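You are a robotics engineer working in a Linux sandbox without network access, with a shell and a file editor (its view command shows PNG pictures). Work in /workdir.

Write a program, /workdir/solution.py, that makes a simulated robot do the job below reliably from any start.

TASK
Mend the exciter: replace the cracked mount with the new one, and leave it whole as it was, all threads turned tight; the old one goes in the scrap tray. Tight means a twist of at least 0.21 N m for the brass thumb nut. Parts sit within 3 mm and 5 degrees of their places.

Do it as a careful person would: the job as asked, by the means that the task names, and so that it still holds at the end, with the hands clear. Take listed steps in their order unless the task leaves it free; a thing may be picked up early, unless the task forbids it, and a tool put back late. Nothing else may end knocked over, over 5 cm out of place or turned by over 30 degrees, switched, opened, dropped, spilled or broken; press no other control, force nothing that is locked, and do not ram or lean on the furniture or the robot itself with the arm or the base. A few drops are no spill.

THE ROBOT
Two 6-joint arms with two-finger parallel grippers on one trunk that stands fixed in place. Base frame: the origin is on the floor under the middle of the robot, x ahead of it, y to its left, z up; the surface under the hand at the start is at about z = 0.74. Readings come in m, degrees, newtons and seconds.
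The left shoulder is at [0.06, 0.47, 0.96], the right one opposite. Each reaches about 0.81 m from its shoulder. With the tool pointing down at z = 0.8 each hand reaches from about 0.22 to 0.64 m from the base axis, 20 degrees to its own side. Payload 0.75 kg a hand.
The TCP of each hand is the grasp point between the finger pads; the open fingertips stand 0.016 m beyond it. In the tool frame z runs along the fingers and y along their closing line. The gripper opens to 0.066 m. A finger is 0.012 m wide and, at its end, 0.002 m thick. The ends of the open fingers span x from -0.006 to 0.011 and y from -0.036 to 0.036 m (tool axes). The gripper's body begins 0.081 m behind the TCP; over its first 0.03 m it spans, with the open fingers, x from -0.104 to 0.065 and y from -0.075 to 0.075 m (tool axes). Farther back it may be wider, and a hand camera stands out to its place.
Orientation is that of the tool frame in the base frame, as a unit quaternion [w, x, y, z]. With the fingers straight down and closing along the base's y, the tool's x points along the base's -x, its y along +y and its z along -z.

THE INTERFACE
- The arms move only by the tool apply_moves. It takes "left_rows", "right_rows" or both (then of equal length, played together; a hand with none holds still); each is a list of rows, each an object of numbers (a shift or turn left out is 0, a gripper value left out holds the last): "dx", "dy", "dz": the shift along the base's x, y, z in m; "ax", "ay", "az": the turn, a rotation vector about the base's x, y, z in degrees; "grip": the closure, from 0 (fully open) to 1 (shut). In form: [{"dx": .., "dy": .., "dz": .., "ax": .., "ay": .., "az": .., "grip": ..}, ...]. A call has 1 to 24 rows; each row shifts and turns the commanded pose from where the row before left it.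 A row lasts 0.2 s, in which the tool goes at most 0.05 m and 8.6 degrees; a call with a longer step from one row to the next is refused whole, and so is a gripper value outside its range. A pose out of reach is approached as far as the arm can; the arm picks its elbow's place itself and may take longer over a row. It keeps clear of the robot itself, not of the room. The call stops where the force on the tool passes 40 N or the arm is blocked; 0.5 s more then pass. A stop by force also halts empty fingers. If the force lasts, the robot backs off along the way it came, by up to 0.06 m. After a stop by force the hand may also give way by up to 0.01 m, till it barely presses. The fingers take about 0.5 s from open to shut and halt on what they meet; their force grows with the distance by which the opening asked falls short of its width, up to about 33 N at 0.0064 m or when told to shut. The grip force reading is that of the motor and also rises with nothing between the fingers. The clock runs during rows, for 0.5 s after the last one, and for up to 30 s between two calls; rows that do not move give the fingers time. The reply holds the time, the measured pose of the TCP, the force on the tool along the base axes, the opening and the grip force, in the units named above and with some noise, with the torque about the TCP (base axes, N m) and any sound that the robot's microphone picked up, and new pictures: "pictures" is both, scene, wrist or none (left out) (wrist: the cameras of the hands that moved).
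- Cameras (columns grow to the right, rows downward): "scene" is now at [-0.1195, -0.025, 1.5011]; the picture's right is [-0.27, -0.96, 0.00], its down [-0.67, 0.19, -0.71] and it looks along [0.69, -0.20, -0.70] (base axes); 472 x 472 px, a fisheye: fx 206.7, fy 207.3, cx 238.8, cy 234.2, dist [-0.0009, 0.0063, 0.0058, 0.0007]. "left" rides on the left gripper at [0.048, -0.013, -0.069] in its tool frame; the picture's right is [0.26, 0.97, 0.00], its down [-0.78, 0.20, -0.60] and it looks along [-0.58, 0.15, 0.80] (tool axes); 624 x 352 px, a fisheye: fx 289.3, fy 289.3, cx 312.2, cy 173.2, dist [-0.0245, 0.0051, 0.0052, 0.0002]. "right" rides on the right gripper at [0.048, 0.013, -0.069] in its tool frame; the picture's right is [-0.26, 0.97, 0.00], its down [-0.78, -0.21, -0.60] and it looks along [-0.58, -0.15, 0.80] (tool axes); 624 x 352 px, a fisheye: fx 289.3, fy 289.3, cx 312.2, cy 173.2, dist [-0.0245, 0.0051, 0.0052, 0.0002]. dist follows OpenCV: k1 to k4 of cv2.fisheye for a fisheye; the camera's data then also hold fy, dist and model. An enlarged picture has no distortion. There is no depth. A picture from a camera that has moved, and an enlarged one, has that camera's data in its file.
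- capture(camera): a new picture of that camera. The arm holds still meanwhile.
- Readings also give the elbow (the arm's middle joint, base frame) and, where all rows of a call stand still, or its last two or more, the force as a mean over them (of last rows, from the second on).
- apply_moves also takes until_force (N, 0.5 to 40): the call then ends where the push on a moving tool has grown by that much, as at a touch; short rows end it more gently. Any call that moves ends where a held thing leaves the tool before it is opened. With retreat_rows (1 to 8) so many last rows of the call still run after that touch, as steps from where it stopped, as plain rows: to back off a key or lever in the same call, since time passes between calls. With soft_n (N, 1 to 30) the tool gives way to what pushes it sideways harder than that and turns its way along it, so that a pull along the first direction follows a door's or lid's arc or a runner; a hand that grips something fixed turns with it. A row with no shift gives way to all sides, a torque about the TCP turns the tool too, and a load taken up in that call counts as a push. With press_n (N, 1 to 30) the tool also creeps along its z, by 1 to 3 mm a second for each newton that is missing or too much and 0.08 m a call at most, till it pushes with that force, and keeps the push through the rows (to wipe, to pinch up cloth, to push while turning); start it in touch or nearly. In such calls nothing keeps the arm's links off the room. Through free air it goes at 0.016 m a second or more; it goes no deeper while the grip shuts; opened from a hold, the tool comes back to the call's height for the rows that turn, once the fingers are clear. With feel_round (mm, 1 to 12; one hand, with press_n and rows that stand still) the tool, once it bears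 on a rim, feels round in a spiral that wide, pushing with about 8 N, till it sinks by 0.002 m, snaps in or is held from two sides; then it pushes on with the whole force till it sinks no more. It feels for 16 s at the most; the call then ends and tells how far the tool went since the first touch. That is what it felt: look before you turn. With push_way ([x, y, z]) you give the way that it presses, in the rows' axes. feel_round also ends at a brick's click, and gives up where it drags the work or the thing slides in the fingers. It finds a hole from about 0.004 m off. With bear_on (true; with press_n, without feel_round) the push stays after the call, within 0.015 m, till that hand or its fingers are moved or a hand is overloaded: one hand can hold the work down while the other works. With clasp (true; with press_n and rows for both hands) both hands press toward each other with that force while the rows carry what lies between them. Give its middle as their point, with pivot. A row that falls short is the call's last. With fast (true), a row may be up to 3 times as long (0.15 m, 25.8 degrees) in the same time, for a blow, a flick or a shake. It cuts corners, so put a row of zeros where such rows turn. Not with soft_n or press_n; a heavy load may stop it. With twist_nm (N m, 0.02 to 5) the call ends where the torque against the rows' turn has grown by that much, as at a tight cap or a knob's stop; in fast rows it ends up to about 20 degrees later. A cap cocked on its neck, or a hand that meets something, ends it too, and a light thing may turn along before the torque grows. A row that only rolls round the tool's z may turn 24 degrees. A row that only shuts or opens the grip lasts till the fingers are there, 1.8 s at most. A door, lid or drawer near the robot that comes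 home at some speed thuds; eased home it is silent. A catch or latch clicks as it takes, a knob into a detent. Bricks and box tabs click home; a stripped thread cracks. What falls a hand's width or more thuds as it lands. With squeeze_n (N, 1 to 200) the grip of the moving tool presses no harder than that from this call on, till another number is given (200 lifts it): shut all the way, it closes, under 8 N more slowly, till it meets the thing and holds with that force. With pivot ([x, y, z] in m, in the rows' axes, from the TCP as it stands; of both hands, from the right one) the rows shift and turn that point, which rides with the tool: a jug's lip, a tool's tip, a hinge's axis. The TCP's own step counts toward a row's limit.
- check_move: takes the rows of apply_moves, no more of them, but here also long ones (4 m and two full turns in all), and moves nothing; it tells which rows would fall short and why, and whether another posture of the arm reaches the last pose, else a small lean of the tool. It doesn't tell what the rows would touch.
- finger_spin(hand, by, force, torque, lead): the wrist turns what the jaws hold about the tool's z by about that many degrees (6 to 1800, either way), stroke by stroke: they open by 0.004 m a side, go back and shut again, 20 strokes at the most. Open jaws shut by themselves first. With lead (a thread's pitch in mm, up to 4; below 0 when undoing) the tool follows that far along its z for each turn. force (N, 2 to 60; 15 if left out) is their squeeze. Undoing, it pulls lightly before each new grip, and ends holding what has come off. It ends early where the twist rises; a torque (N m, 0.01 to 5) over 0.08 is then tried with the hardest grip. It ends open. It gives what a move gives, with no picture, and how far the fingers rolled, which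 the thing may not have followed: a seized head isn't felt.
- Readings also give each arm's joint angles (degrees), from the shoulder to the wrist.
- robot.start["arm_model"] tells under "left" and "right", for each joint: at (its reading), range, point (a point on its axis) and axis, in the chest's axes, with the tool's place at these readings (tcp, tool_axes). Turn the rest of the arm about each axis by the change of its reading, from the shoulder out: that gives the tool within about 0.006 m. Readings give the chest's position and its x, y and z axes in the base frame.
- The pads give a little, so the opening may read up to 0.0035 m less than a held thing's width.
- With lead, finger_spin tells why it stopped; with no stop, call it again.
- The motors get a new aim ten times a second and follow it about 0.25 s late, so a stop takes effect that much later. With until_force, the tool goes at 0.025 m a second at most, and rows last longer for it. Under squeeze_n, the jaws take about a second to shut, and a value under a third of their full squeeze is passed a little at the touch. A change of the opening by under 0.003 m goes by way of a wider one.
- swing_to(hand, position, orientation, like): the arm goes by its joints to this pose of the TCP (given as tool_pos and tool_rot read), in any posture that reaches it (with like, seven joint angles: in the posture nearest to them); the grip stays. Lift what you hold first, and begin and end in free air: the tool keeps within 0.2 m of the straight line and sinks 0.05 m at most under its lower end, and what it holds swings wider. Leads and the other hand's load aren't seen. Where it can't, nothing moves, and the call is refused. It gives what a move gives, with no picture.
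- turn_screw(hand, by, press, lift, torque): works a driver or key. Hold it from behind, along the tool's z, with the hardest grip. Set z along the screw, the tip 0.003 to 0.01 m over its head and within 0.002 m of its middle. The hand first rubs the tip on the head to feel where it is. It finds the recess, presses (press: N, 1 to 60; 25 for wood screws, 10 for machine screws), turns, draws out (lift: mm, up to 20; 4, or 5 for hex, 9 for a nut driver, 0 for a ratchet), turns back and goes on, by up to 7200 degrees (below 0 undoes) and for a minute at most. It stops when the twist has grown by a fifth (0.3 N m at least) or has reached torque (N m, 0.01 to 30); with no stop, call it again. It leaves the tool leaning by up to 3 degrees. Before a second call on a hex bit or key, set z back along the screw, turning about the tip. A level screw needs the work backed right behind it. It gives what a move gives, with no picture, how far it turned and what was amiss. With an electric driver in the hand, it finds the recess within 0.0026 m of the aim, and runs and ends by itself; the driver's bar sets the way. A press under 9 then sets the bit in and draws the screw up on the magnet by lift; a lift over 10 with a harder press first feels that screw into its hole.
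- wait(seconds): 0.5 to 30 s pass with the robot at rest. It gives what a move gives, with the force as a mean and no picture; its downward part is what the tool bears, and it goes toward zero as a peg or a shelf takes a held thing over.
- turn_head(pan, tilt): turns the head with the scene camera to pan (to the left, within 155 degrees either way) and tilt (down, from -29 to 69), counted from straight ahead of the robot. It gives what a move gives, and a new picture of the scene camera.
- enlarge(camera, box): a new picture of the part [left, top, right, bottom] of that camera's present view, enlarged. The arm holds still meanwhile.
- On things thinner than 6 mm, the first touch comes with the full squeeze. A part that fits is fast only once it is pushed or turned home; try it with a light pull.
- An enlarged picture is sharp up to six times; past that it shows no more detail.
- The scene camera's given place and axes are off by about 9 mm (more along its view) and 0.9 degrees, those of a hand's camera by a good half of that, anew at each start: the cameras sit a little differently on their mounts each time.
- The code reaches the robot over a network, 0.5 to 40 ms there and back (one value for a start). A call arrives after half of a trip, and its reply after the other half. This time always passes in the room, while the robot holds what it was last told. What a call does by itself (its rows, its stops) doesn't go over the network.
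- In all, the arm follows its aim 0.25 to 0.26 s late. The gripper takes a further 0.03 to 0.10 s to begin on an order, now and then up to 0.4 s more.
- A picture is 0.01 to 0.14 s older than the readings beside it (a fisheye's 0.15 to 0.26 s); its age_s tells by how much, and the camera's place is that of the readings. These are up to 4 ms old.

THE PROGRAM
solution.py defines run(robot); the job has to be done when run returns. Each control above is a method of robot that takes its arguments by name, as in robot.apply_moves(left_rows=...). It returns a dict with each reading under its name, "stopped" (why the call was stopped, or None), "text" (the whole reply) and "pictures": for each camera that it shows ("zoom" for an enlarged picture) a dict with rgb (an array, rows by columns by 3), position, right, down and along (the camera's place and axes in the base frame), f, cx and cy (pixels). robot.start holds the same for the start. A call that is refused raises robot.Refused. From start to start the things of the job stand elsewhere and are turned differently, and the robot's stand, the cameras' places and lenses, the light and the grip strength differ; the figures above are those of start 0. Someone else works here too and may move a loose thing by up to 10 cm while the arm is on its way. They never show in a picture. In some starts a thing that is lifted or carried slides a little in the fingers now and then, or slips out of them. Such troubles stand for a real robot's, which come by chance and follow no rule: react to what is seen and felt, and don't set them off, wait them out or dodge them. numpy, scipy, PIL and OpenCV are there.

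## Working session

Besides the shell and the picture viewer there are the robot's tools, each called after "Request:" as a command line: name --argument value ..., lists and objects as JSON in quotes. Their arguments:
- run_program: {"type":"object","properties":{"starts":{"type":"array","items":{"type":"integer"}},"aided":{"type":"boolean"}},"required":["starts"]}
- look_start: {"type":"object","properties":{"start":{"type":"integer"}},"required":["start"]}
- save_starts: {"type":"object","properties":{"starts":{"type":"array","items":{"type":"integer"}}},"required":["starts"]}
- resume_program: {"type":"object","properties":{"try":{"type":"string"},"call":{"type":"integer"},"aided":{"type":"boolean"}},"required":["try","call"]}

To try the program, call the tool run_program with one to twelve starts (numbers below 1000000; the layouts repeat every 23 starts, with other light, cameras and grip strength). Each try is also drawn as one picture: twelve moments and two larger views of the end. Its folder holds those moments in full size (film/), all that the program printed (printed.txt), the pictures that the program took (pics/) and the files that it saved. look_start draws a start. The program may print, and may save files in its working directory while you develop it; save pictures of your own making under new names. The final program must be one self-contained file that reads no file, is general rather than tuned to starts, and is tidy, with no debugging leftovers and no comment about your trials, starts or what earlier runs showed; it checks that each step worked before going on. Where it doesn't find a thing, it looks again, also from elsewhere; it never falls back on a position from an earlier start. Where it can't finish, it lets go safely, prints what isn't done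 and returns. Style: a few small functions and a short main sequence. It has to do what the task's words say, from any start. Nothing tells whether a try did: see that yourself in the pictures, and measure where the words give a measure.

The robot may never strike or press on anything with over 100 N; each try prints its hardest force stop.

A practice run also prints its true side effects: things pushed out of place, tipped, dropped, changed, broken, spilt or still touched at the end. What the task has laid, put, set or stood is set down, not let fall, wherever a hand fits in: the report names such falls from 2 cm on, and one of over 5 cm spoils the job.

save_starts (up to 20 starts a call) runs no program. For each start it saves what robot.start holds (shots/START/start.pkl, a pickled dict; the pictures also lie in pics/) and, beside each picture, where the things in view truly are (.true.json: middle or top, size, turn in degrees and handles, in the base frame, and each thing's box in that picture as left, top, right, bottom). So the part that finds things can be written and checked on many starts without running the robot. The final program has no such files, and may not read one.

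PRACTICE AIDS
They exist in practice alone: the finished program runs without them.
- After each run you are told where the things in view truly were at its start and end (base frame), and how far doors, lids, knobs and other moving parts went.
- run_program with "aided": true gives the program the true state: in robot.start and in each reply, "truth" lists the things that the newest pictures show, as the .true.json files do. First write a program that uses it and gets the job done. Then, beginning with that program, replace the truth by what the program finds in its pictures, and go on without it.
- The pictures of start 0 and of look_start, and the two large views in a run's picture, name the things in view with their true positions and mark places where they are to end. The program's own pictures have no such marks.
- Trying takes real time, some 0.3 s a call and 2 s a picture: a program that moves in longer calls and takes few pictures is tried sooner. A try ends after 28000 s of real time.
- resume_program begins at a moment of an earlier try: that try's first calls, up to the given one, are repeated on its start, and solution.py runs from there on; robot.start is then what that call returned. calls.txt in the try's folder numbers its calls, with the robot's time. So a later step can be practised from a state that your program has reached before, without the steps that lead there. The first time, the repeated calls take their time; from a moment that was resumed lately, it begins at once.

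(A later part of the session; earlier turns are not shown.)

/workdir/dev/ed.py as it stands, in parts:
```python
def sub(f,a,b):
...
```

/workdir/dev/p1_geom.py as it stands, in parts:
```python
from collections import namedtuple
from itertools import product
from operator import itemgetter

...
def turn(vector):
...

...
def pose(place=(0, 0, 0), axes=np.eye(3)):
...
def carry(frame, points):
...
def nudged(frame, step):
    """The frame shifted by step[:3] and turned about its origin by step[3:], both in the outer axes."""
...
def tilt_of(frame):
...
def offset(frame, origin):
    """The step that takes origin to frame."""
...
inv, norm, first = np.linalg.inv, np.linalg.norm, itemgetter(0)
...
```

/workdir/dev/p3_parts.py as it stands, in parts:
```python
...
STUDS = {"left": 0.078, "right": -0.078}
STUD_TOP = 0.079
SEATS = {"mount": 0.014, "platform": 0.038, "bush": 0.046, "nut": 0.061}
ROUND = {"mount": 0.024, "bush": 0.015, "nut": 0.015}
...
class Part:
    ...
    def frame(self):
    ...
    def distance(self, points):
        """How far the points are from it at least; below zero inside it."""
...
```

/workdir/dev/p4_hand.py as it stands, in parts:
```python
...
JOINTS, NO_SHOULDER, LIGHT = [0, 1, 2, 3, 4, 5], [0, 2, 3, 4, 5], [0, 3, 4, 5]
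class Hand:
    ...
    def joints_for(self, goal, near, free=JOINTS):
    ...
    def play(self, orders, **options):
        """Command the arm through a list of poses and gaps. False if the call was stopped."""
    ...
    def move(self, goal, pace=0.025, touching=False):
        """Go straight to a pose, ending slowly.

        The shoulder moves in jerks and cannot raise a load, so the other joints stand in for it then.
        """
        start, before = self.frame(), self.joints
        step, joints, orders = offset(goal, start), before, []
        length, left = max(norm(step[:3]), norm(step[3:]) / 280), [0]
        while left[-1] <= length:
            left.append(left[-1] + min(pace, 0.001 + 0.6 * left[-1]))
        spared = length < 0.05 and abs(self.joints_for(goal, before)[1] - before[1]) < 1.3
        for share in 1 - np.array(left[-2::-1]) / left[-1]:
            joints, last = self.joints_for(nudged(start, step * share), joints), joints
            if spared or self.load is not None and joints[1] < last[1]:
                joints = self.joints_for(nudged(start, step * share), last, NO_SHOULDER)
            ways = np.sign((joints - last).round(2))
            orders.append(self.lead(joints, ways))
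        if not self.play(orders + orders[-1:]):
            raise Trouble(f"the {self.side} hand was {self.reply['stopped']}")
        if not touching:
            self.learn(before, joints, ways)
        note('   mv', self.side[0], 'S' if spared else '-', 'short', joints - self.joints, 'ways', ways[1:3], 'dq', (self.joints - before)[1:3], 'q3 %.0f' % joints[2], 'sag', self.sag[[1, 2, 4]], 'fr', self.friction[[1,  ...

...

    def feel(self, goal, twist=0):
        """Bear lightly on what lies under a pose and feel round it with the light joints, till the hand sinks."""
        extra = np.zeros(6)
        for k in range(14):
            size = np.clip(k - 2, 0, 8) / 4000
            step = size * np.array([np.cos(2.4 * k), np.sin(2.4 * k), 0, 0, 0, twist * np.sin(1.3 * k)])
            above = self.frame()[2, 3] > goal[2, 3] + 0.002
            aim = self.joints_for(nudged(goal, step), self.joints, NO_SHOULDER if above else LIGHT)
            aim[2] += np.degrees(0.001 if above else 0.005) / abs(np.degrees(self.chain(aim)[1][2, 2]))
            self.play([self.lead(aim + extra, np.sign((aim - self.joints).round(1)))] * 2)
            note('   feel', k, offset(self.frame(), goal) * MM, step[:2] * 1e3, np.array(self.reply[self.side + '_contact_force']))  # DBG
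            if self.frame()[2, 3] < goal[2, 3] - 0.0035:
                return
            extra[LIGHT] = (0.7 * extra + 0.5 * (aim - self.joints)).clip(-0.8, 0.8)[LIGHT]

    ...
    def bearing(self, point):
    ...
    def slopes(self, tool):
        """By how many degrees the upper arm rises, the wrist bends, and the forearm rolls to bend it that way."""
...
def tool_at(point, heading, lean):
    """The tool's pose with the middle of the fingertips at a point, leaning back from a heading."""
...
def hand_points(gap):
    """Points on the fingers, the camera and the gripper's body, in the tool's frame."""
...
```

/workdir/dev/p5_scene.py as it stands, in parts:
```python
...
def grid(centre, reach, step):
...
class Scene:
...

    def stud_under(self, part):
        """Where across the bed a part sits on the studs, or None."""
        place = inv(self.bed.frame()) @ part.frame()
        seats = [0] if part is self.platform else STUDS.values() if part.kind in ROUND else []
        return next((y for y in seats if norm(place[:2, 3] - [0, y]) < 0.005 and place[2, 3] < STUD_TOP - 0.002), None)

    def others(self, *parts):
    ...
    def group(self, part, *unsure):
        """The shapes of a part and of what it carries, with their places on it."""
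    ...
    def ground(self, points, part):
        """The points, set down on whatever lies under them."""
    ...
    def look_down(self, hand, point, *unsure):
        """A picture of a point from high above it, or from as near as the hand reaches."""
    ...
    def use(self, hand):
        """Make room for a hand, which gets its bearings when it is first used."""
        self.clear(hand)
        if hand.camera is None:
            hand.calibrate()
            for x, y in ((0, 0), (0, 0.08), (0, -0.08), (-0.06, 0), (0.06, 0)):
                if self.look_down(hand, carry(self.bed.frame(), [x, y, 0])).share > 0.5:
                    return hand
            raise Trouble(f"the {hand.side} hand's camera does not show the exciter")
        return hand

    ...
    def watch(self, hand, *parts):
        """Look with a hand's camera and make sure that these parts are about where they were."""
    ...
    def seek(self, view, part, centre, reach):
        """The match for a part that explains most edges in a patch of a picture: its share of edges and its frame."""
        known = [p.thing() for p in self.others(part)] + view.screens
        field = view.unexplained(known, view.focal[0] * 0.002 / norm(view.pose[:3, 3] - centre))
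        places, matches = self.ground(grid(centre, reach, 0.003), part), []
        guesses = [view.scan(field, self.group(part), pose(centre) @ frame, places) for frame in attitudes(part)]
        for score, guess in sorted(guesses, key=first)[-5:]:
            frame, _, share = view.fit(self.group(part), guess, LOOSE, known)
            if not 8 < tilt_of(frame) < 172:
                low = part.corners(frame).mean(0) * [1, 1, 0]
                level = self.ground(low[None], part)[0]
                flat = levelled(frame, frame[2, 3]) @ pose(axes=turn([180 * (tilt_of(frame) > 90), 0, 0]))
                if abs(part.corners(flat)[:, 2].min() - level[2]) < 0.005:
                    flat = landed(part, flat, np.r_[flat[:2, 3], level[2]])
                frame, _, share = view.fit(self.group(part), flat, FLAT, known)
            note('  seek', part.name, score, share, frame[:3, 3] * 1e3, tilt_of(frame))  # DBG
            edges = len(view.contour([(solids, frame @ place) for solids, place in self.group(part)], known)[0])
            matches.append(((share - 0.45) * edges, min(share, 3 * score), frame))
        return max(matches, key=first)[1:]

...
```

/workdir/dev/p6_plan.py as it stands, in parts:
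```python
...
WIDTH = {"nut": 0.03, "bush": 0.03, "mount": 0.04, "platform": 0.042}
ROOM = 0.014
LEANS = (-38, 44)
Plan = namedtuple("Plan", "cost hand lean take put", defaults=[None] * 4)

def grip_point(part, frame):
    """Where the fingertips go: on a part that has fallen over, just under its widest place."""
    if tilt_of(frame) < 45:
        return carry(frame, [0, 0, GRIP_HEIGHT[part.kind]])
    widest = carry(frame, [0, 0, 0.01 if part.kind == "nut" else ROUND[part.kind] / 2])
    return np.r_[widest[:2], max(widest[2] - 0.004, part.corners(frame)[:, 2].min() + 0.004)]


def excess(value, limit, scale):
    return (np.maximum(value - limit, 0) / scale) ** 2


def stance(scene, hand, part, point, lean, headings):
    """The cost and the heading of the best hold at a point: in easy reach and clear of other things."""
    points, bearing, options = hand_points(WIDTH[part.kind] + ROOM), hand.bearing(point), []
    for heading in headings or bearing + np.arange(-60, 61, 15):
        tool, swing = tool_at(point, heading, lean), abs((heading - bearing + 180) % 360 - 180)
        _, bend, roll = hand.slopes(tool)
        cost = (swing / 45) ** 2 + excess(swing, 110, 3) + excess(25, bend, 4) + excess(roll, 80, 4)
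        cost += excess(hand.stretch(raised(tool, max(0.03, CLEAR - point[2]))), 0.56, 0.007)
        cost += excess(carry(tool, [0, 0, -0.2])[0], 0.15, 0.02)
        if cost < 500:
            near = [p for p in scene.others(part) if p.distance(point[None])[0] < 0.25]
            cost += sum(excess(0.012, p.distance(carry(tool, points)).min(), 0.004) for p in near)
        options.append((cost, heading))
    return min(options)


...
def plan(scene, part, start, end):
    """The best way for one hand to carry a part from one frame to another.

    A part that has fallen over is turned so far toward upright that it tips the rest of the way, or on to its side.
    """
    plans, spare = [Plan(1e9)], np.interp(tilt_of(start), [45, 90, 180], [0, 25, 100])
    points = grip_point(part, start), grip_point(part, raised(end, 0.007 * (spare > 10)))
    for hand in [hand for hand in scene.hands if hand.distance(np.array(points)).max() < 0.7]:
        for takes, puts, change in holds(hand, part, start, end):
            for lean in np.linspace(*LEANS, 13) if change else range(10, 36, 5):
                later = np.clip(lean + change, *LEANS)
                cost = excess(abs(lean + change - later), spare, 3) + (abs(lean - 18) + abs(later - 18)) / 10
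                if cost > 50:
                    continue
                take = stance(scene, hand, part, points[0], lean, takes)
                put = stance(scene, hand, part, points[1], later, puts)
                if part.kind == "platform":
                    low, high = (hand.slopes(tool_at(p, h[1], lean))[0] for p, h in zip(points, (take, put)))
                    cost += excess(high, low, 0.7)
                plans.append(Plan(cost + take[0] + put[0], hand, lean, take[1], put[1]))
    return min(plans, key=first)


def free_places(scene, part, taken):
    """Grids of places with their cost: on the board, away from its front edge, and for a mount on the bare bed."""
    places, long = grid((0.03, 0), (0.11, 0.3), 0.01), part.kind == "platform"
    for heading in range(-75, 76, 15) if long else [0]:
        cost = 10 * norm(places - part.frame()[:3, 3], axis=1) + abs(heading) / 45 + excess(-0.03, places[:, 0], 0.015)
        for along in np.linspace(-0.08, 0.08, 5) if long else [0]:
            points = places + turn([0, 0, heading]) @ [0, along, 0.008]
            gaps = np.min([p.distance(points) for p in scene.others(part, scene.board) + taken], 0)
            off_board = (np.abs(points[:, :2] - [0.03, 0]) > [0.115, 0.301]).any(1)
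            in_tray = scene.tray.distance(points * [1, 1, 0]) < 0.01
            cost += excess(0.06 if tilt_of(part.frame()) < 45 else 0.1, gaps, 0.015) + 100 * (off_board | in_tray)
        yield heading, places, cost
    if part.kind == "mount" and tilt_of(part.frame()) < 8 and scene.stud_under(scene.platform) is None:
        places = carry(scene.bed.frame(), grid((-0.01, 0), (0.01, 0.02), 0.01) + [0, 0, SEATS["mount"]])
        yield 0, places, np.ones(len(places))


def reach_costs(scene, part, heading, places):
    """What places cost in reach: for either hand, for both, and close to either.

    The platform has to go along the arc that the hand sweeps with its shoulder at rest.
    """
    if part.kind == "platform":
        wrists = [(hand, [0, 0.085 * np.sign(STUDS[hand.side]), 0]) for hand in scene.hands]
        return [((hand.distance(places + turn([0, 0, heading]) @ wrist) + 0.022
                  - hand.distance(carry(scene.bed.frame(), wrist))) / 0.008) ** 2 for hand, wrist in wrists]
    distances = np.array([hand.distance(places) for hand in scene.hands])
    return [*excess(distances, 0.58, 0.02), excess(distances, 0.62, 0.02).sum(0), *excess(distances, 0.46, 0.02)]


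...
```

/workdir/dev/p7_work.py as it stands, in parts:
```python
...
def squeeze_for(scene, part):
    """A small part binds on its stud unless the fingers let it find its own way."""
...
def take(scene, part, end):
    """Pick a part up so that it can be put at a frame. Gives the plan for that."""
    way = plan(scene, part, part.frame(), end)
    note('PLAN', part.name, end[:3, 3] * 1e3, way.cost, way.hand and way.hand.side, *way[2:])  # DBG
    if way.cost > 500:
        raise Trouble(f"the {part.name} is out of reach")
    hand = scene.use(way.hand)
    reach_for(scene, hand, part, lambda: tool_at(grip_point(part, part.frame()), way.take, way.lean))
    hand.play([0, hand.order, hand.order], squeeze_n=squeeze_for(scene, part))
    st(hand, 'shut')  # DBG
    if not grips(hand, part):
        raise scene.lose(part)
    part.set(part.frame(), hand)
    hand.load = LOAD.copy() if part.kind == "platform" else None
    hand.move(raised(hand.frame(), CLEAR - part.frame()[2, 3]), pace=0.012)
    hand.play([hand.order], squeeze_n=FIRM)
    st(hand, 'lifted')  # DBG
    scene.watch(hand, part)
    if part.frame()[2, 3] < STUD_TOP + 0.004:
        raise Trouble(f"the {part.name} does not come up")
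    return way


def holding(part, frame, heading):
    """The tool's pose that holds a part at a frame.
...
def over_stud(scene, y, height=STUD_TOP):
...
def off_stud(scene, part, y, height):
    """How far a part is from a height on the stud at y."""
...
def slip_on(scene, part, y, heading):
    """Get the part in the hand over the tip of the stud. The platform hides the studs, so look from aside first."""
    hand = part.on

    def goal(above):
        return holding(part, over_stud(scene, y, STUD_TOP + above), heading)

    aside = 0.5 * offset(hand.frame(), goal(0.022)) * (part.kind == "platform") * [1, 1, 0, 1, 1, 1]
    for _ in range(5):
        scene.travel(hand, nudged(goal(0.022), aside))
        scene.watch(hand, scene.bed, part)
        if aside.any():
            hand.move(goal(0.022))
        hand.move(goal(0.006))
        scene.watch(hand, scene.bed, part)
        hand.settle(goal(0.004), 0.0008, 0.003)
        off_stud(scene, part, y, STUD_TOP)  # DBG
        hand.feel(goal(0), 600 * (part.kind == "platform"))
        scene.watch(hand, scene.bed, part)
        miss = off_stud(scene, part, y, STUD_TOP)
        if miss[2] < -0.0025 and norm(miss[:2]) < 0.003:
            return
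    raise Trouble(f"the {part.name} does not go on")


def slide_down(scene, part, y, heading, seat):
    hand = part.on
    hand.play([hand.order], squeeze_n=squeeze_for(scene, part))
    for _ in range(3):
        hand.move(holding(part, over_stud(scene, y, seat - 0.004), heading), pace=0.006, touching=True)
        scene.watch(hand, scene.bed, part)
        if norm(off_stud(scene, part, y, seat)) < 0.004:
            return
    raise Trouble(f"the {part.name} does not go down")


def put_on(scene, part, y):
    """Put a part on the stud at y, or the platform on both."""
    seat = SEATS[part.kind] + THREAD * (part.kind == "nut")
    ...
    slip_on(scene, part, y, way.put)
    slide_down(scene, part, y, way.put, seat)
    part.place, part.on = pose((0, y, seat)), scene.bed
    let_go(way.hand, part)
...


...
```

```bash
cd /workdir/runs; for r in 036_start1 036_start2 036_start7 036_start9 036_start13 036_start14 036_start19 036_start33 036_start16; do echo == $r; awk '/STEP 12/,/STEP 13/' $r/notes.txt | grep -v '^look\|shot\|settle\|bed hidden' | grep -B6 -A2 'GAUGE' | cut -c1-200 | grep -v GAUGE | head -7 | sed 's/sag \[[^]]*\] fr \[[^]]*\]//'; done; cd /workdir/runs; python ../dev/feels.py 036_* | tail -70
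```

```text
== 036_start1
  locate platform [0.1 0.2 0.0 0.3 -0.2 0.0] -> [4.2 0.9 39.6] 0.68
  WHERE [0.9 -0.6 -39.6] [-0.0 0.0] 0.12 F [9.3 -4.5 9.1] gap 41.10 1847.80
   mv l - short [0.0 -0.1 0.2 0.2 -0.4 -0.1] ways [-1.0 -1.0] dq [-2.7 -3.5] q3 49  miss [0.3 -0.9 0.5 -0.3 -0.1 0.1] 
  locate bed [-0.2 -0.7 0.3 -0.0 0.0 0.0] -> [3.0 0.8 0.5] 0.87
  locate bed [-0.1 0.3 0.1 -0.0 0.0 0.0] -> [2.9 1.1 0.6] 0.88
  locate platform [0.8 -0.0 0.3 0.1 0.2 0.0] -> [3.8 1.1 38.9] 0.77
CHECKPOINT 12 calls 706 t 1853.90
== 036_start2
  locate platform [0.3 -0.2 0.1 -0.4 -0.4 -0.1] -> [3.6 0.3 39.2] 0.67
  WHERE [0.3 0.8 -39.8] [-0.5 0.1] -0.05 F [11.2 7.1 6.6] gap 40.80 953.80
   mv r - short [-0.0 0.7 -1.4 0.2 0.9 -0.1] ways [-1.0 -1.0] dq [-2.6 -3.6] q3 35  miss [0.3 1.0 0.1 0.1 0.3 0.3] 
  locate bed [-0.2 0.5 0.2 0.0 -0.0 0.0] -> [2.9 -0.1 0.3] 0.92
  locate bed [-0.0 -0.2 0.1 -0.0 -0.0 -0.0] -> [2.9 -0.2 0.4] 0.94
  locate platform [0.5 0.6 0.4 -0.0 -0.1 -0.0] -> [3.6 0.4 38.8] 0.82
CHECKPOINT 12 calls 464 t 960.00
== 036_start7
  locate platform [-0.2 -0.3 0.2 -0.7 0.2 -0.0] -> [1.7 1.0 38.9] 0.69
  WHERE [0.4 -0.3 -39.6] [0.1 0.5] -0.04 F [-0.4 -2.0 4.6] gap 40.80 909.00
   mv r - short [-0.0 -0.2 0.4 0.4 -0.0 -0.4] ways [-1.0 -1.0] dq [-2.8 -3.6] q3 56  miss [-1.7 0.3 0.5 0.3 0.3 0.3] 
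  locate bed [-0.1 -0.2 0.2 0.0 -0.0 -0.1] -> [1.0 1.1 -0.3] 0.86
  locate bed [-0.0 -0.1 0.1 -0.0 -0.0 -0.0] -> [0.9 1.0 -0.2] 0.85
  locate platform [0.7 0.1 0.6 0.0 0.2 0.0] -> [1.8 1.2 38.4] 0.83
CHECKPOINT 12 calls 449 t 915.20
== 036_start9
  locate platform [0.1 0.0 0.0 -0.0 -0.1 0.0] -> [1.6 0.9 39.7] 0.65
  WHERE [0.8 1.3 -39.7] [0.1 0.0] -0.09 F [-1.4 -2.5 6.4] gap 40.70 954.40
   mv r - short [-0.0 -0.2 0.6 0.3 -0.5 -0.6] ways [-1.0 -1.0] dq [-2.8 -3.8] q3 56  miss [-0.9 0.3 -0.6 0.3 -0.0 0.4] 
  locate bed [1.7 1.8 0.0 0.0 -0.0 0.0] -> [2.3 1.3 0.4] 0.72
  locate bed [-0.3 -0.8 0.1 -0.0 0.0 0.0] -> [2.0 0.5 0.4] 0.88
  locate platform [1.1 0.5 0.6 0.0 0.3 0.0] -> [3.2 1.2 39.1] 0.84
CHECKPOINT 12 calls 474 t 960.40
== 036_start13
  locate platform [-0.0 0.1 0.1 0.1 0.0 0.0] -> [1.4 -0.7 39.5] 0.70
  WHERE [0.4 0.1 -39.0] [-0.2 -0.1] 0.38 F [-20.7 21.2 0.3] gap 38.80 939.00
   mv l S short [0.0 -0.6 1.6 0.2 -0.9 -0.4] ways [0.0 -1.0] dq [0.6 -10.3] q3 25  miss [-1.7 -0.0 -2.6 -0.3 -0.1 -0.3] 
  locate bed [-0.2 1.2 0.1 -0.0 0.0 0.3] -> [0.7 0.4 -0.4] 0.87
  locate bed [-0.0 0.0 0.2 -0.0 0.0 0.0] -> [0.7 0.4 -0.3] 0.88
  locate platform [0.8 -0.7 1.4 -0.1 -0.1 0.1] -> [1.6 -0.2 39.2] 0.66
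CHECKPOINT 12 calls 460 t 945.20
== 036_start14
  locate platform [-0.0 -0.0 0.1 0.0 0.1 -0.0] -> [1.5 1.1 38.8] 0.75
  WHERE [0.2 -0.3 -40.0] [0.1 -0.1] -0.00 F [0.5 -0.1 8.7] gap 39.50 937.10
   mv r - short [-0.0 0.2 -0.5 0.1 0.4 -0.0] ways [-1.0 -1.0] dq [-2.0 -4.8] q3 36  miss [-0.2 0.2 0.4 -0.0 0.2 0.1] 
  locate bed [-0.0 -0.2 0.0 -0.0 -0.0 -0.2] -> [1.2 1.1 -0.2] 0.90
  locate bed [0.1 0.0 0.1 0.0 -0.0 0.1] -> [1.2 1.2 -0.0] 0.90
  locate platform [0.2 -0.0 0.3 0.1 0.2 0.1] -> [1.5 1.2 38.3] 0.86
CHECKPOINT 12 calls 453 t 943.90
== 036_start19
  locate platform [0.1 0.0 0.1 0.2 -0.2 0.0] -> [4.8 -0.8 39.2] 0.68
  WHERE [0.3 0.3 -39.7] [-0.3 0.1] -0.11 F [-11.4 11.3 2.2] gap 41.20 994.00
   mv l - short [0.0 0.8 -0.6 -0.0 0.4 0.3] ways [-1.0 -1.0] dq [-3.5 -2.8] q3 44  miss [-0.4 -0.1 -5.2 0.3 0.5 0.1] 
  locate bed [-0.5 0.6 0.1 -0.0 0.0 -0.1] -> [3.8 -0.5 -0.0] 0.86
  locate bed [0.1 0.1 0.1 -0.0 -0.0 0.0] -> [3.9 -0.4 0.0] 0.89
  locate platform [-0.2 -0.3 0.5 0.0 0.0 -0.0] -> [4.0 -0.8 38.6] 0.87
CHECKPOINT 12 calls 491 t 1001.00
== 036_start33
  locate platform [0.2 0.2 -0.2 0.4 -0.4 0.0] -> [3.8 0.1 39.4] 0.62
  WHERE [0.7 0.0 -39.6] [-0.7 -0.0] 0.15 F [-6.2 4.0 6.5] gap 41.40 887.90
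   mv l - short [0.0 -0.3 0.5 0.4 -0.4 -0.5] ways [-1.0 -1.0] dq [-2.9 -3.5] q3 60  miss [-0.7 -1.0 0.5 -0.4 -0.2 -0.2] 
  locate bed [-0.2 0.8 0.2 -0.0 0.0 0.0] -> [2.8 0.8 0.2] 0.89
  locate bed [-0.0 0.1 0.2 -0.0 0.0 0.0] -> [2.7 0.9 0.4] 0.89
  locate platform [0.8 -0.7 0.5 0.2 0.1 0.0] -> [3.6 0.3 38.9] 0.83
CHECKPOINT 12 calls 430 t 894.80
== 036_start16
  locate platform [-0.2 -0.5 0.1 -1.0 0.2 -0.1] -> [3.0 0.6 39.9] 0.70
  WHERE [-0.3 0.4 -39.0] [3.3 -0.1] 0.03 F [10.8 -7.5 -0.2] gap 40.40 1075.90
   mv l - short [0.0 0.1 -0.1 0.0 -0.2 -0.2] ways [-1.0 -1.0] dq [-3.3 -2.5] q3 51  miss [0.7 -0.9 0.2 -0.2 -0.3 -0.1] 
  locate bed [0.0 -0.2 0.1 -0.0 -0.0 -0.0] -> [3.2 0.0 -0.1] 0.89
  locate bed [0.0 -0.2 0.0 -0.0 -0.0 -0.0] -> [3.3 -0.1 -0.0] 0.90
  locate platform [0.1 -0.3 0.5 0.2 -0.1 0.0] -> [3.5 -0.4 38.4] 0.73
CHECKPOINT 12 calls 545 t 1081.90
mount quick 9 pre [-0.0  0.0]+-[0.6 0.5] land [-1.4 -0.1 -1.3]+-[0.5 0.3 1.1] end [-1.5 -0.1 -4.7]+-[0.2 0.2 1.0]
mount slow 1 pre [-0.3  0.4]+-[0.0 0.0] land [-0.7  0.7 -0.1]+-[0.0 0.0 0.0] end [-1.2  0.3 -3.6]+-[0.0 0.0 0.0]
bush quick 15 pre [0.1 0.1]+-[0.5 0.3] land [-0.9 -0.1 -1.3]+-[0.3 0.5 0.9] end [-1.0 -0.1 -4.6]+-[0.3 0.4 0.8]
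bush slow 3 pre [-0.3 -0.3]+-[0.4 0.3] land [-0.6 -0.5 -0.3]+-[0.1 0.3 0.6] end [-0.7  0.0 -4.3]+-[0.5 0.2 0.3]
bush fail 6 pre [-0.2  0.1]+-[0.6 0.5] land [-1.2  0.1 -0.7]+-[0.4 0.4 0.3] end [-1.2 -0.1 -0.7]+-[0.4 0.1 0.2]
nut quick 13 pre [ 0.0 -0.0]+-[0.5 0.4] land [-1.1  0.2 -2.0]+-[0.7 0.3 1.2] end [-1.0  0.2 -5.0]+-[0.5 0.3 1.1]
nut slow 4 pre [-0.0  0.2]+-[0.7 0.3] land [-1.0  0.6 -1.3]+-[0.9 0.2 0.6] end [-0.4  0.1 -4.2]+-[0.4 0.3 0.5]
nut fail 13 pre [-0.0 -0.1]+-[0.5 0.3] land [-1.1 -0.1 -0.7]+-[0.7 0.3 0.5] end [-0.9 -0.1 -1.1]+-[0.7 0.3 0.6]
platform quick 11 pre [-0.2  0.3]+-[1.2 0.3] land [-0.9  0.0 -1.4]+-[0.7 0.6 1.5] end [-2.1  0.4 -5.9]+-[0.7 0.4 1.3]
platform slow 1 pre [ 1.1 -0.2]+-[0.0 0.0] land [-2.7  0.8 -0.2]+-[0.0 0.0 0.0] end [-0.8  1.0 -4.4]+-[0.0 0.0 0.0]
nut 14 14 [-0.6 -0.2] [-0.9  0.0 -1.1] [-0.7  0.1 -1.2] 0
nut 14 14 [ 0.9 -0.1] [-2.1 -0.4 -1.5] [ 0.4  0.4 -2.2] 0
bush 19 14 [0.8 0.7] [-1.1 -0.5 -1.3] [-0.8 -0.2 -1.0] 0
bush 19 14 [-0.5 -0.6] [-1.1 -0.3 -0.8] [-0.8 -0.1 -0.8] 0
bush 19 14 [-0.4  0.6] [-0.6  0.2 -0.4] [-1.8 -0.2 -0.7] 0
bush 19 14 [0.6 0.2] [-0.9  0.8 -0.6] [-1.3  0.1 -0.7] 0
bush 19 14 [-0.8 -0.2] [-1.7  0.2 -0.6] [-1.5  0.2 -0.5] 0
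bush 19 14 [-0.6 -0.3] [-1.8  0.2 -0.6] [-0.9 -0.1 -0.5] 2
nut 19 14 [-0.3 -0.0] [-1.8 -0.4 -0.9] [ 0.6 -0.0 -1.3] 1
nut 19 14 [-0.3 -0.2] [-1.3 -0.2 -0.8] [-1.5 -0.1 -0.6] 1
nut 19 14 [-0.1  0.1] [-0.6  0.3 -0.3] [-0.8  0.3 -1.0] 0
nut 19 14 [ 0.4 -0.5] [-0.0  0.6  0.4] [-1.3 -0.3 -0.8] 0
nut 19 14 [ 0.7 -0.4] [-0.3 -0.3  0.2] [-0.8 -0.2 -1.0] 0
nut 19 14 [-0.4 -0.2] [-0.2 -0.2 -1.1] [-0.8 -0.2 -0.8] 0
nut 19 14 [ 0.3 -0.3] [-0.7 -0.5 -1.1] [-1.8 -0.3 -0.9] 0
nut 19 14 [-0.6  0.4] [-1.4  0.3 -1.1] [-1.0 -0.5 -0.9] 0
nut 19 14 [-0.1 -0.3] [-1.6 -0.3 -1.0] [-1.4 -0.2 -0.9] 0
nut 19 14 [-0.4  0.3] [-1.0 -0.3 -0.7] [-2.0 -0.5 -0.6] 0
nut 19 13 [0.1 0.4] [-1.9  0.1 -0.7] [-0.1 -0.0 -2.5] 1
```

```bash
cd /workdir/runs; cat > ../dev/stalls.py <<'EOF'
import glob,re
for f in sorted(glob.glob('/workdir/runs/0*/notes.txt')):
    step=''; last=''
    for l in open(f):
        if l.startswith('STEP'): step=l.strip()
        m=re.match(r'\s*WHERE \[(\S+) (\S+) (\S+)\]',l)
        if m:
            z=float(m.group(3))
            seat = -65 if 'mount' in step else -41 if 'platform' in step else -33 if 'bush' in step else -11 if 'nut' in step else None
            if seat and seat+4<z<-8.5: print(f.split('/')[-2], step[5:40], l.strip()[:110])
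EOF
python ../dev/stalls.py
```

```text
036_start16 12 put on the platform WHERE [0.6 -0.5 -16.5] [4.7 -0.2] -0.16 F [-0.5 4.2 15.6] gap 39.30 988.40
036_start16 12 put on the platform WHERE [1.8 -2.3 -16.3] [4.2 -0.1] -0.05 F [2.6 0.6 12.3] gap 38.80 992.80
036_start16 12 put on the platform WHERE [2.2 -3.3 -16.4] [2.0 -0.1] -0.25 F [-0.5 1.4 12.8] gap 39.10 996.90
036_start16 12 put on the platform WHERE [0.1 0.7 -26.2] [1.6 -6.6] 0.13 F [-16.6 14.9 6.6] gap 40.80 1068.00
036_start16 12 put on the platform WHERE [-0.3 0.9 -35.3] [3.2 -2.7] 0.36 F [4.2 -3.6 -3.7] gap 41.00 1072.20
036_start4 12 put on the platform WHERE [0.8 -1.2 -16.7] [2.8 -0.1] 0.20 F [-7.1 8.2 13.2] gap 39.80 981.20
036_start4 12 put on the platform WHERE [2.8 -2.5 -17.2] [2.9 0.0] -0.02 F [3.2 1.2 10.4] gap 39.50 985.40
036_start4 12 put on the platform WHERE [3.1 -2.7 -17.4] [1.3 -0.1] 0.01 F [1.8 3.3 12.0] gap 39.50 989.50
```

```bash
cd /workdir/dev; cat ed.py; cat t16.py
grep -n CHECKPOINT ../runs/036_start4/notes.txt; grep -c . ../runs/036_start4/calls.txt
```

```text
def sub(f,a,b):
    f='/workdir/dev/'+f; s=open(f).read(); assert s.count(a)==1,(f,a,s.count(a)); open(f,'w').write(s.replace(a,b))
# offline dry run of the planner over the known layouts
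import json, pickle, sys, glob
for f in sorted(glob.glob('p[0-9]_*.py')): exec(open(f).read())
def note(*a): pass
class R: pass
def world(s):
    r=R(); r.start=pickle.load(open(f'/workdir/shots/{s}/start.pkl','rb'))
    T=json.load(open(f'/workdir/shots/{s}/pics/000_scene.true.json'))['things']
    bed=[t for t in T if t['name']=='exciter bed'][0]
    W=pose([*bed['centre'][:2],0.752],turn([0,0,bed['yaw']+90]))
    sc=Scene(r)
    for h in sc.hands: h.base=inv(W)
    m=max([t for t in T if t['name']=='mount'],key=lambda t:norm(np.subtract(t['centre'],bed['centre'])))
    sc.spare.set(pose(carry(inv(W),m['centre'])*[1,1,0]),None); sc.tray.set(pose((-.025,-.245,0)),None); sc.parts+=[sc.spare,sc.tray]
    return sc,bed
def d(p): return '%d,%d%s'%(*(p.place[:2,3]*1e3).round(), '^' if p.place[2,3]>.01 else '')
def c(sc,p,end): w=plan(sc,p,p.frame(),end); return '%d%s%d'%(w.cost,w.hand.side[0],w.lean) if w.hand else 'X'
for s in map(int,sys.argv[1:]):
    sc,bed=world(s); line=f'{s:2} {bed["centre"][:2]} {bed["yaw"]:.0f}'
    st=list(zip(STUDS.values(),sc.nuts,sc.bushes))
    for y,n,b in st[::-1]:
        for p in (n,b):
            kept=[parking(sc,sc.platform,over_stud(sc,0))]; pl=parking(sc,p,over_stud(sc,y),kept); line+=f' |{d(pl)} {c(sc,p,pl.place)}'; p.set(pl.place,None)
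    p=sc.platform; pl=parking(sc,p,over_stud(sc,0)); line+=f' |P {d(pl)} {c(sc,p,pl.place)}'; p.set(pl.place,None); line+='/'+c(sc,p,over_stud(sc,0))
    for p,end in ((sc.mounts[0],sc.tray.frame()@pose((0,0,.004))),(sc.spare,over_stud(sc,.078))):
        line+=' |M'
        if plan(sc,p,p.frame(),end).cost>=25:
            pl=parking(sc,p,end); line+=f' {d(pl)} {c(sc,p,pl.place)}'; p.set(pl.place,None)
        line+=' '+c(sc,p,end); p.set(end,None)
    print(line,flush=True)
7:CHECKPOINT 1 calls 6 t None
21:CHECKPOINT 2 calls 8 t None
30:CHECKPOINT 3 calls 9 t None
210:CHECKPOINT 4 calls 119 t 255.50
247:CHECKPOINT 5 calls 142 t 309.00
429:CHECKPOINT 6 calls 261 t 561.70
466:CHECKPOINT 7 calls 285 t 610.20
502:CHECKPOINT 8 calls 308 t 657.20
508:CHECKPOINT 9 calls 311 t None
582:CHECKPOINT 10 calls 358 t 772.90
703:CHECKPOINT 11 calls 429 t 917.60
505
```

```bash
cd /workdir/dev; mkdir -p bak036; cp p[0-9]_*.py bak036/; cat > e37.py <<'EOF'
from ed import sub
# hand: shorter feel, fallback of the solver
sub('p4_hand.py','''            if spared or self.load is not None and joints[1] < last[1]:
                joints = self.joints_for(nudged(start, step * share), last, NO_SHOULDER)
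''','''            if spared or self.load is not None and joints[1] < last[1]:
                with suppress(Trouble):
                    joints = self.joints_for(nudged(start, step * share), last, NO_SHOULDER)
''')
sub('p1_geom.py','from collections import namedtuple\n','from collections import namedtuple\nfrom contextlib import suppress\n')
sub('p1_geom.py','from itertools import product\n','')
sub('p4_hand.py','''        for k in range(14):
            size = np.clip(k - 2, 0, 8) / 4000
''','''        for k in range(9):
            size = max(k - 2, 0) / 3000
''')
# seek: also along the studs
sub('p5_scene.py','''        places, matches = self.ground(grid(centre, reach, 0.003), part), []
''','''        stacked = [(0, y, z) for y in self.studs_for(part) for z in np.arange(SEATS["mount"], STUD_TOP + 0.002, 0.003)]
        places = np.vstack([self.ground(grid(centre, reach, 0.003), part), *map(self.on_bed, stacked)])
        places, matches = places[(np.abs(places - centre)[:, :2] < np.add(reach, 0.002)).all(1)], []
''')
sub('p5_scene.py','''    def stud_under(self, part):
        """Where across the bed a part sits on the studs, or None."""
        place = inv(self.bed.frame()) @ part.frame()
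        seats = [0] if part is self.platform else STUDS.values() if part.kind in ROUND else []
        return next((y for y in seats if norm(place[:2, 3] - [0, y]) < 0.005 and place[2, 3] < STUD_TOP - 0.002), None)
''','''    def on_bed(self, point):
        return carry(self.bed.frame(), point)

    def studs_for(self, part):
        return [0] if part is self.platform else STUDS.values() if part.kind in ROUND else []

    def stud_under(self, part):
        """Where across the bed a part sits on the studs, or None."""
        *across, height = carry(inv(self.bed.frame()), part.frame()[:3, 3])
        seats = [y for y in self.studs_for(part) if norm(np.subtract(across, [0, y])) < 0.005]
        return seats[0] if seats and height < STUD_TOP - 0.002 else None
''')
sub('p5_scene.py','self.look_down(hand, carry(self.bed.frame(), [x, y, 0]))','self.look_down(hand, self.on_bed([x, y, 0]))')
# plan: bank
sub('p6_plan.py','''LEANS = (-38, 44)
''','''LEANS, BANK = (-38, 44), 13
''')
sub('p6_plan.py','''    if tilt_of(frame) < 45:
        return carry''','''    if tilt_of(frame) < 45 or part.kind not in ROUND:
        return carry''')
sub('p6_plan.py','''def excess(value''','''def hold_at(hand, part, point, heading, lean):
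    """The tool's pose on a part. On the platform it banks round the motor toward the robot, to save reach."""
    bank = turn([0, 0, heading]) @ [BANK * np.sign(STUDS[hand.side]) * (part.kind == "platform"), 0, 0]
    middle = point + [0, 0, 0.01]
    return pose(middle, turn(bank)) @ pose(-middle) @ tool_at(point, heading, lean)


def excess(value''')
sub('p6_plan.py','tool, swing = tool_at(point, heading, lean), abs(','tool, swing = hold_at(hand, part, point, heading, lean), abs(')
sub('p6_plan.py','''                    low, high = (hand.slopes(tool_at(p, h[1], lean))[0] for p, h in zip(points, (take, put)))
''','''                    low, high = (hand.slopes(hold_at(hand, part, p, h[1], lean))[0] for p, h in zip(points, (take, put)))
''')
sub('p6_plan.py','''        wrists = [(hand, [0, 0.085 * np.sign(STUDS[hand.side]), 0]) for hand in scene.hands]
''','''        wrists = [(hand, [-0.045, 0.075 * np.sign(STUDS[hand.side]), 0]) for hand in scene.hands]
''')
sub('p6_plan.py','hand.distance(carry(scene.bed.frame(), wrist)))','hand.distance(scene.on_bed(wrist)))')
sub('p6_plan.py','places = carry(scene.bed.frame(), grid((-0.01, 0), (0.01, 0.02), 0.01) + [0, 0, SEATS["mount"]])','places = scene.on_bed(grid((-0.01, 0), (0.01, 0.02), 0.01) + [0, 0, SEATS["mount"]])')
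sub('p7_work.py','lambda: tool_at(grip_point(part, part.frame()), way.take, way.lean))','lambda: hold_at(hand, part, grip_point(part, part.frame()), way.take, way.lean))')
# slip_on / slide_down
sub('p7_work.py','''    """Get the part in the hand over the tip of the stud. The platform hides the studs, so look from aside first."""
    hand = part.on

    def goal(above):
        return holding(part, over_stud(scene, y, STUD_TOP + above), heading)

    aside = 0.5 * offset(hand.frame(), goal(0.022)) * (part.kind == "platform") * [1, 1, 0, 1, 1, 1]
    for _ in range(5):
''','''    """Get the part in the hand over the tip of the stud.

    The platform hides the studs, so look from aside first. The hand sinks toward its shoulder, so aim a little beyond.
    """
    hand = part.on
    aim = turn([0, 0, hand.bearing(scene.on_bed([0, y, 0]))]) @ [0.0012, 0, 0]

    def goal(above):
        return pose(aim) @ holding(part, over_stud(scene, y, STUD_TOP + above), heading)

    aside = 0.5 * offset(hand.frame(), goal(0.022)) * (part.kind == "platform") * [1, 1, 0, 1, 1, 1]
    for _ in range(8):
''')
sub('p7_work.py','''        hand.feel(goal(0), 600 * (part.kind == "platform"))
        scene.watch(hand, scene.bed, part)
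        miss = off_stud(scene, part, y, STUD_TOP)
        if miss[2] < -0.0025 and norm(miss[:2]) < 0.003:
            return
''','''        hand.feel(goal(0), part.kind == "platform")
        scene.watch(hand, scene.bed, part)
        miss = off_stud(scene, part, y, STUD_TOP)
        if miss[2] < -0.0025 and norm(miss[:2]) < 0.0045:
            return
        aim = (aim - 0.6 * miss * [1, 1, 0]).clip(-0.002, 0.002)
''')
sub('p4_hand.py','''    def feel(self, goal, twist=0):''','''    def feel(self, goal, twisting):''')
sub('p4_hand.py','twist * np.sin(1.3 * k)])','600 * twisting * np.sin(1.3 * k)])')
sub('p7_work.py','''def slide_down(scene, part, y, heading, seat):
    hand = part.on
    hand.play([hand.order], squeeze_n=squeeze_for(scene, part))
    for _ in range(3):
        hand.move(holding(part, over_stud(scene, y, seat - 0.004), heading), pace=0.006, touching=True)
        scene.watch(hand, scene.bed, part)
        if norm(off_stud(scene, part, y, seat)) < 0.004:
            return
''','''def slide_down(scene, part, y, heading, height):
    """Lower the part in the hand along the stud to a height. Where it catches, feel for the way on."""
    hand = part.on
    hand.play([hand.order], squeeze_n=squeeze_for(scene, part))
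    for _ in range(5):
        hand.move(holding(part, over_stud(scene, y, height - 0.004), heading), pace=0.006, touching=True)
        scene.watch(hand, scene.bed, part)
        left = off_stud(scene, part, y, height)[2]
        if left < 0.004:
            return
        hand.feel(holding(part, over_stud(scene, y, height + left), heading), part.kind == "platform")
''')
sub('p7_work.py','''    slide_down(scene, part, y, way.put, seat)
''','''    for height in (UNDER_THREAD, seat) if part is scene.platform else (seat,):
        slide_down(scene, part, y, way.put, height)
''')
sub('p3_parts.py','STUD_TOP = 0.079\n','STUD_TOP, UNDER_THREAD = 0.079, 0.054\n')
EOF
python e37.py && grep -n "product" p[0-9]_*.py; sed -i "s/return '%d%s%d'%(w.cost,w.hand.side\[0\],w.lean) if w.hand else 'X'/return '%d%s%d'%(w.cost,w.hand.side[0],w.lean)+(' s%.0f,%.0f'%tuple(1e3*w.hand.stretch(hold_at(w.hand,p,grip_point(p,f),h,w.lean)) for f,h in ((p.frame(),w.take),(end,w.put))) if p.kind=='platform' else '') if w.hand else 'X'/" t16.py; (time python t16.py 0 1 2 3 4 5 6 7 8 9 > /tmp/a.txt) & python t16.py 10 11 12 13 14 15 16 17 18 19 > /tmp/b.txt; wait; cat /tmp/a.txt /tmp/b.txt
```

```text
 0 [0.495, -0.085] -90 |0,-150 8r15 |90,-80 11r15 |0,180 9l25 |50,240 13l25 |P 90,-220 4r20 s504,490/12r10 s497,533 |M 2r25 |M 2l25
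 1 [0.494, 0.021] -92 |80,-200 6r15 |100,-270 9r15 |0,180 6l15 |-30,250 9l10 |P 100,220 3l20 s546,525/6l15 s530,564 |M -20,20^ 0l20 3r30 |M 1l15
 2 [0.493, -0.011] -91 |0,-150 7r15 |50,-150 10r10 |0,180 6l15 |70,200 9l15 |P 120,-200 3r25 s539,518/7r15 s538,570 |M 8r35 |M 0l20
 3 [0.495, 0.015] -90 |80,-210 6r15 |100,-280 9r15 |0,180 6l15 |-20,250 9l10 |P 100,170 3l25 s539,516/7l15 s537,568 |M -20,-10^ 0l20 2r25 |M 1l15
 4 [0.495, 0.015] -90 |80,-210 6r15 |100,-280 9r15 |0,180 6l15 |-30,250 9l10 |P 100,170 3l25 s539,516/7l15 s537,568 |M -20,20^ 1l20 3r30 |M 1l15
 5 [0.49, 0.025] -91 |80,-200 6r15 |100,-270 9r15 |0,180 6l15 |10,250 9l10 |P 100,220 4l25 s529,512/4l15 s520,558 |M -20,-20^ 0l20 3r20 |M 0l15
 6 [0.493, 0.014] -90 |80,-210 6r15 |100,-280 9r15 |0,180 6l15 |-20,250 9l10 |P 100,170 3l25 s538,514/7l15 s536,568 |M -20,-10^ 0l20 2r20 |M 1l15
 7 [0.493, -0.077] -90 |0,-150 8r10 |90,-80 12r15 |0,180 8l25 |50,230 12l25 |P 90,-220 4r20 s507,490/7r10 s497,537 |M 2r25 |M 1l25
 8 [0.492, 0.024] -90 |80,-210 6r15 |100,-280 9r15 |0,180 6l15 |20,230 10l10 |P 110,200 3l25 s530,508/5l15 s527,560 |M -20,-20^ 0l20 4r20 |M 0l15
 9 [0.499, -0.079] -92 |0,-150 8r10 |90,-80 12r15 |0,180 9l25 |40,240 13l25 |P 100,-220 3r20 s510,482/5r10 s500,540 |M 2r25 |M 3l25
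10 [0.549, 0.152] -89 |80,260 8l25 |10,280 12l20 |120,300 6l15 |-30,300 9l10 |P 50,180 2l15 s520,502/6l30 s449,501 |M -50,-150 3l25 7r30 |M 0l15
11 [0.495, 0.015] -90 |80,-210 6r15 |100,-280 9r15 |0,180 6l15 |0,300 9l10 |P 100,170 3l25 s539,516/7l15 s537,568 |M -20,20^ 1l20 3r30 |M 0l15
12 [0.553, 0.139] -91 |80,260 8l25 |10,280 13l25 |-40,300 7l15 |40,240 10l10 |P 50,170 2l20 s522,500/6l30 s465,513 |M -50,-150 4l30 6r25 |M 0l15
13 [0.495, 0.015] -90 |80,-210 6r15 |100,-280 9r15 |0,180 6l15 |-30,250 9l10 |P 100,170 3l25 s539,516/7l15 s537,568 |M -20,-10^ 0l20 2r25 |M 0l15
14 [0.49, -0.072] -91 |0,-150 8r10 |90,-80 11r15 |0,180 8l25 |50,230 12l25 |P 100,-220 3r20 s508,480/5r10 s498,538 |M 2r25 |M 2l25
15 [0.494, -0.011] -89 |0,-150 8r10 |140,-300 9r15 |0,180 6l15 |70,180 9l15 |P 100,-180 4r30 s531,508/6r20 s526,558 |M 8r35 |M 0l15
16 [0.491, 0.032] -92 |80,-210 6r15 |100,-280 9r15 |100,240 6l15 |30,280 9l10 |P 70,160 3l15 s548,525/4l30 s472,521 |M -20,20^ 0l20 4r30 |M 1l15
17 [0.495, 0.023] -89 |80,-230 6r15 |100,-300 9r15 |0,180 6l15 |20,300 9l10 |P 100,170 3l25 s533,508/5l15 s530,562 |M -20,20^ 1l15 3r30 |M 0l15
18 [0.492, 0.024] -90 |80,-210 6r15 |100,-280 9r15 |0,180 6l15 |-20,250 9l10 |P 100,180 3l25 s530,506/4l15 s526,560 |M -20,-20^ 0l20 4r20 |M 1l15
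19 [0.495, 0.015] -90 |80,-210 6r15 |100,-280 9r15 |0,180 6l15 |-30,250 9l10 |P 100,170 3l25 s539,516/7l15 s537,568 |M -20,20^ 1l20 3r30 |M 1l15
real	5m17.884s
user	5m14.342s
sys	0m0.568s
```

```bash
cd /workdir/dev; cat > e38.py <<'EOF'
from ed import sub
sub('p6_plan.py','''    points, bearing, options = hand_points(WIDTH[part.kind] + ROOM), hand.bearing(point), []
''','''    points, bearing, options = hand_points(WIDTH[part.kind] + ROOM), hand.bearing(point), []
    reach = 0.535 if part.kind == "platform" else 0.56
''')
sub('p6_plan.py','CLEAR - point[2]))), 0.56, 0.007)','CLEAR - point[2]))), reach, 0.007)')
EOF
python e38.py; python t16.py 0 1 2 4 10 > /tmp/a.txt & python t16.py 7 12 15 16 17 > /tmp/b.txt; wait; cat /tmp/a.txt /tmp/b.txt
```

```text
 0 [0.495, -0.085] -90 |0,-150 8r15 |90,-80 11r15 |0,180 9l25 |50,240 13l25 |P 90,-220 4r20 s504,490/12r10 s497,533 |M 2r25 |M 2l25
 1 [0.494, 0.021] -92 |80,-200 6r15 |100,-270 9r15 |50,260 6l15 |-20,280 9l10 |P 60,170 16l20 s546,516/3l30 s482,530 |M -20,20^ 0l20 3r30 |M 1l15
 2 [0.493, -0.011] -91 |120,-280 6r15 |0,-150 10r10 |0,180 6l15 |70,200 9l15 |P 100,-150 5r30 s528,501/18r30 s501,533 |M 8r35 |M 0l20
 4 [0.495, 0.015] -90 |80,-210 6r15 |100,-280 9r15 |-10,180 6l15 |-30,280 9l10 |P 100,170 9l30 s528,495/11l30 s495,533 |M -20,20^ 1l20 3r30 |M 1l15
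10 [0.549, 0.152] -89 |80,260 8l25 |10,280 12l20 |120,300 6l15 |-30,300 9l10 |P 50,180 2l15 s520,502/6l30 s449,501 |M -50,-150 3l25 7r30 |M 0l15
 7 [0.493, -0.077] -90 |0,-150 8r10 |90,-80 12r15 |0,180 8l25 |50,230 12l25 |P 90,-220 4r20 s507,490/8r10 s497,537 |M 2r25 |M 1l25
12 [0.553, 0.139] -91 |80,260 8l25 |10,280 13l25 |-40,300 7l15 |40,240 10l10 |P 50,170 2l20 s522,500/6l30 s465,513 |M -50,-150 4l30 6r25 |M 0l15
15 [0.494, -0.011] -89 |120,-300 6r15 |0,-150 10r10 |0,180 6l15 |70,180 9l15 |P 100,-170 8r30 s531,500/12r30 s500,535 |M 8r35 |M 0l15
16 [0.491, 0.032] -92 |80,-210 6r15 |100,-280 9r15 |50,260 6l15 |-20,280 9l10 |P 60,170 7l20 s537,507/4l35 s458,512 |M -20,20^ 0l20 4r30 |M 1l15
17 [0.495, 0.023] -89 |80,-230 6r15 |100,-300 9r15 |50,250 6l15 |120,240 9l15 |P 60,160 10l25 s533,499/6l30 s483,526 |M -20,20^ 1l15 3r30 |M 0l15
```

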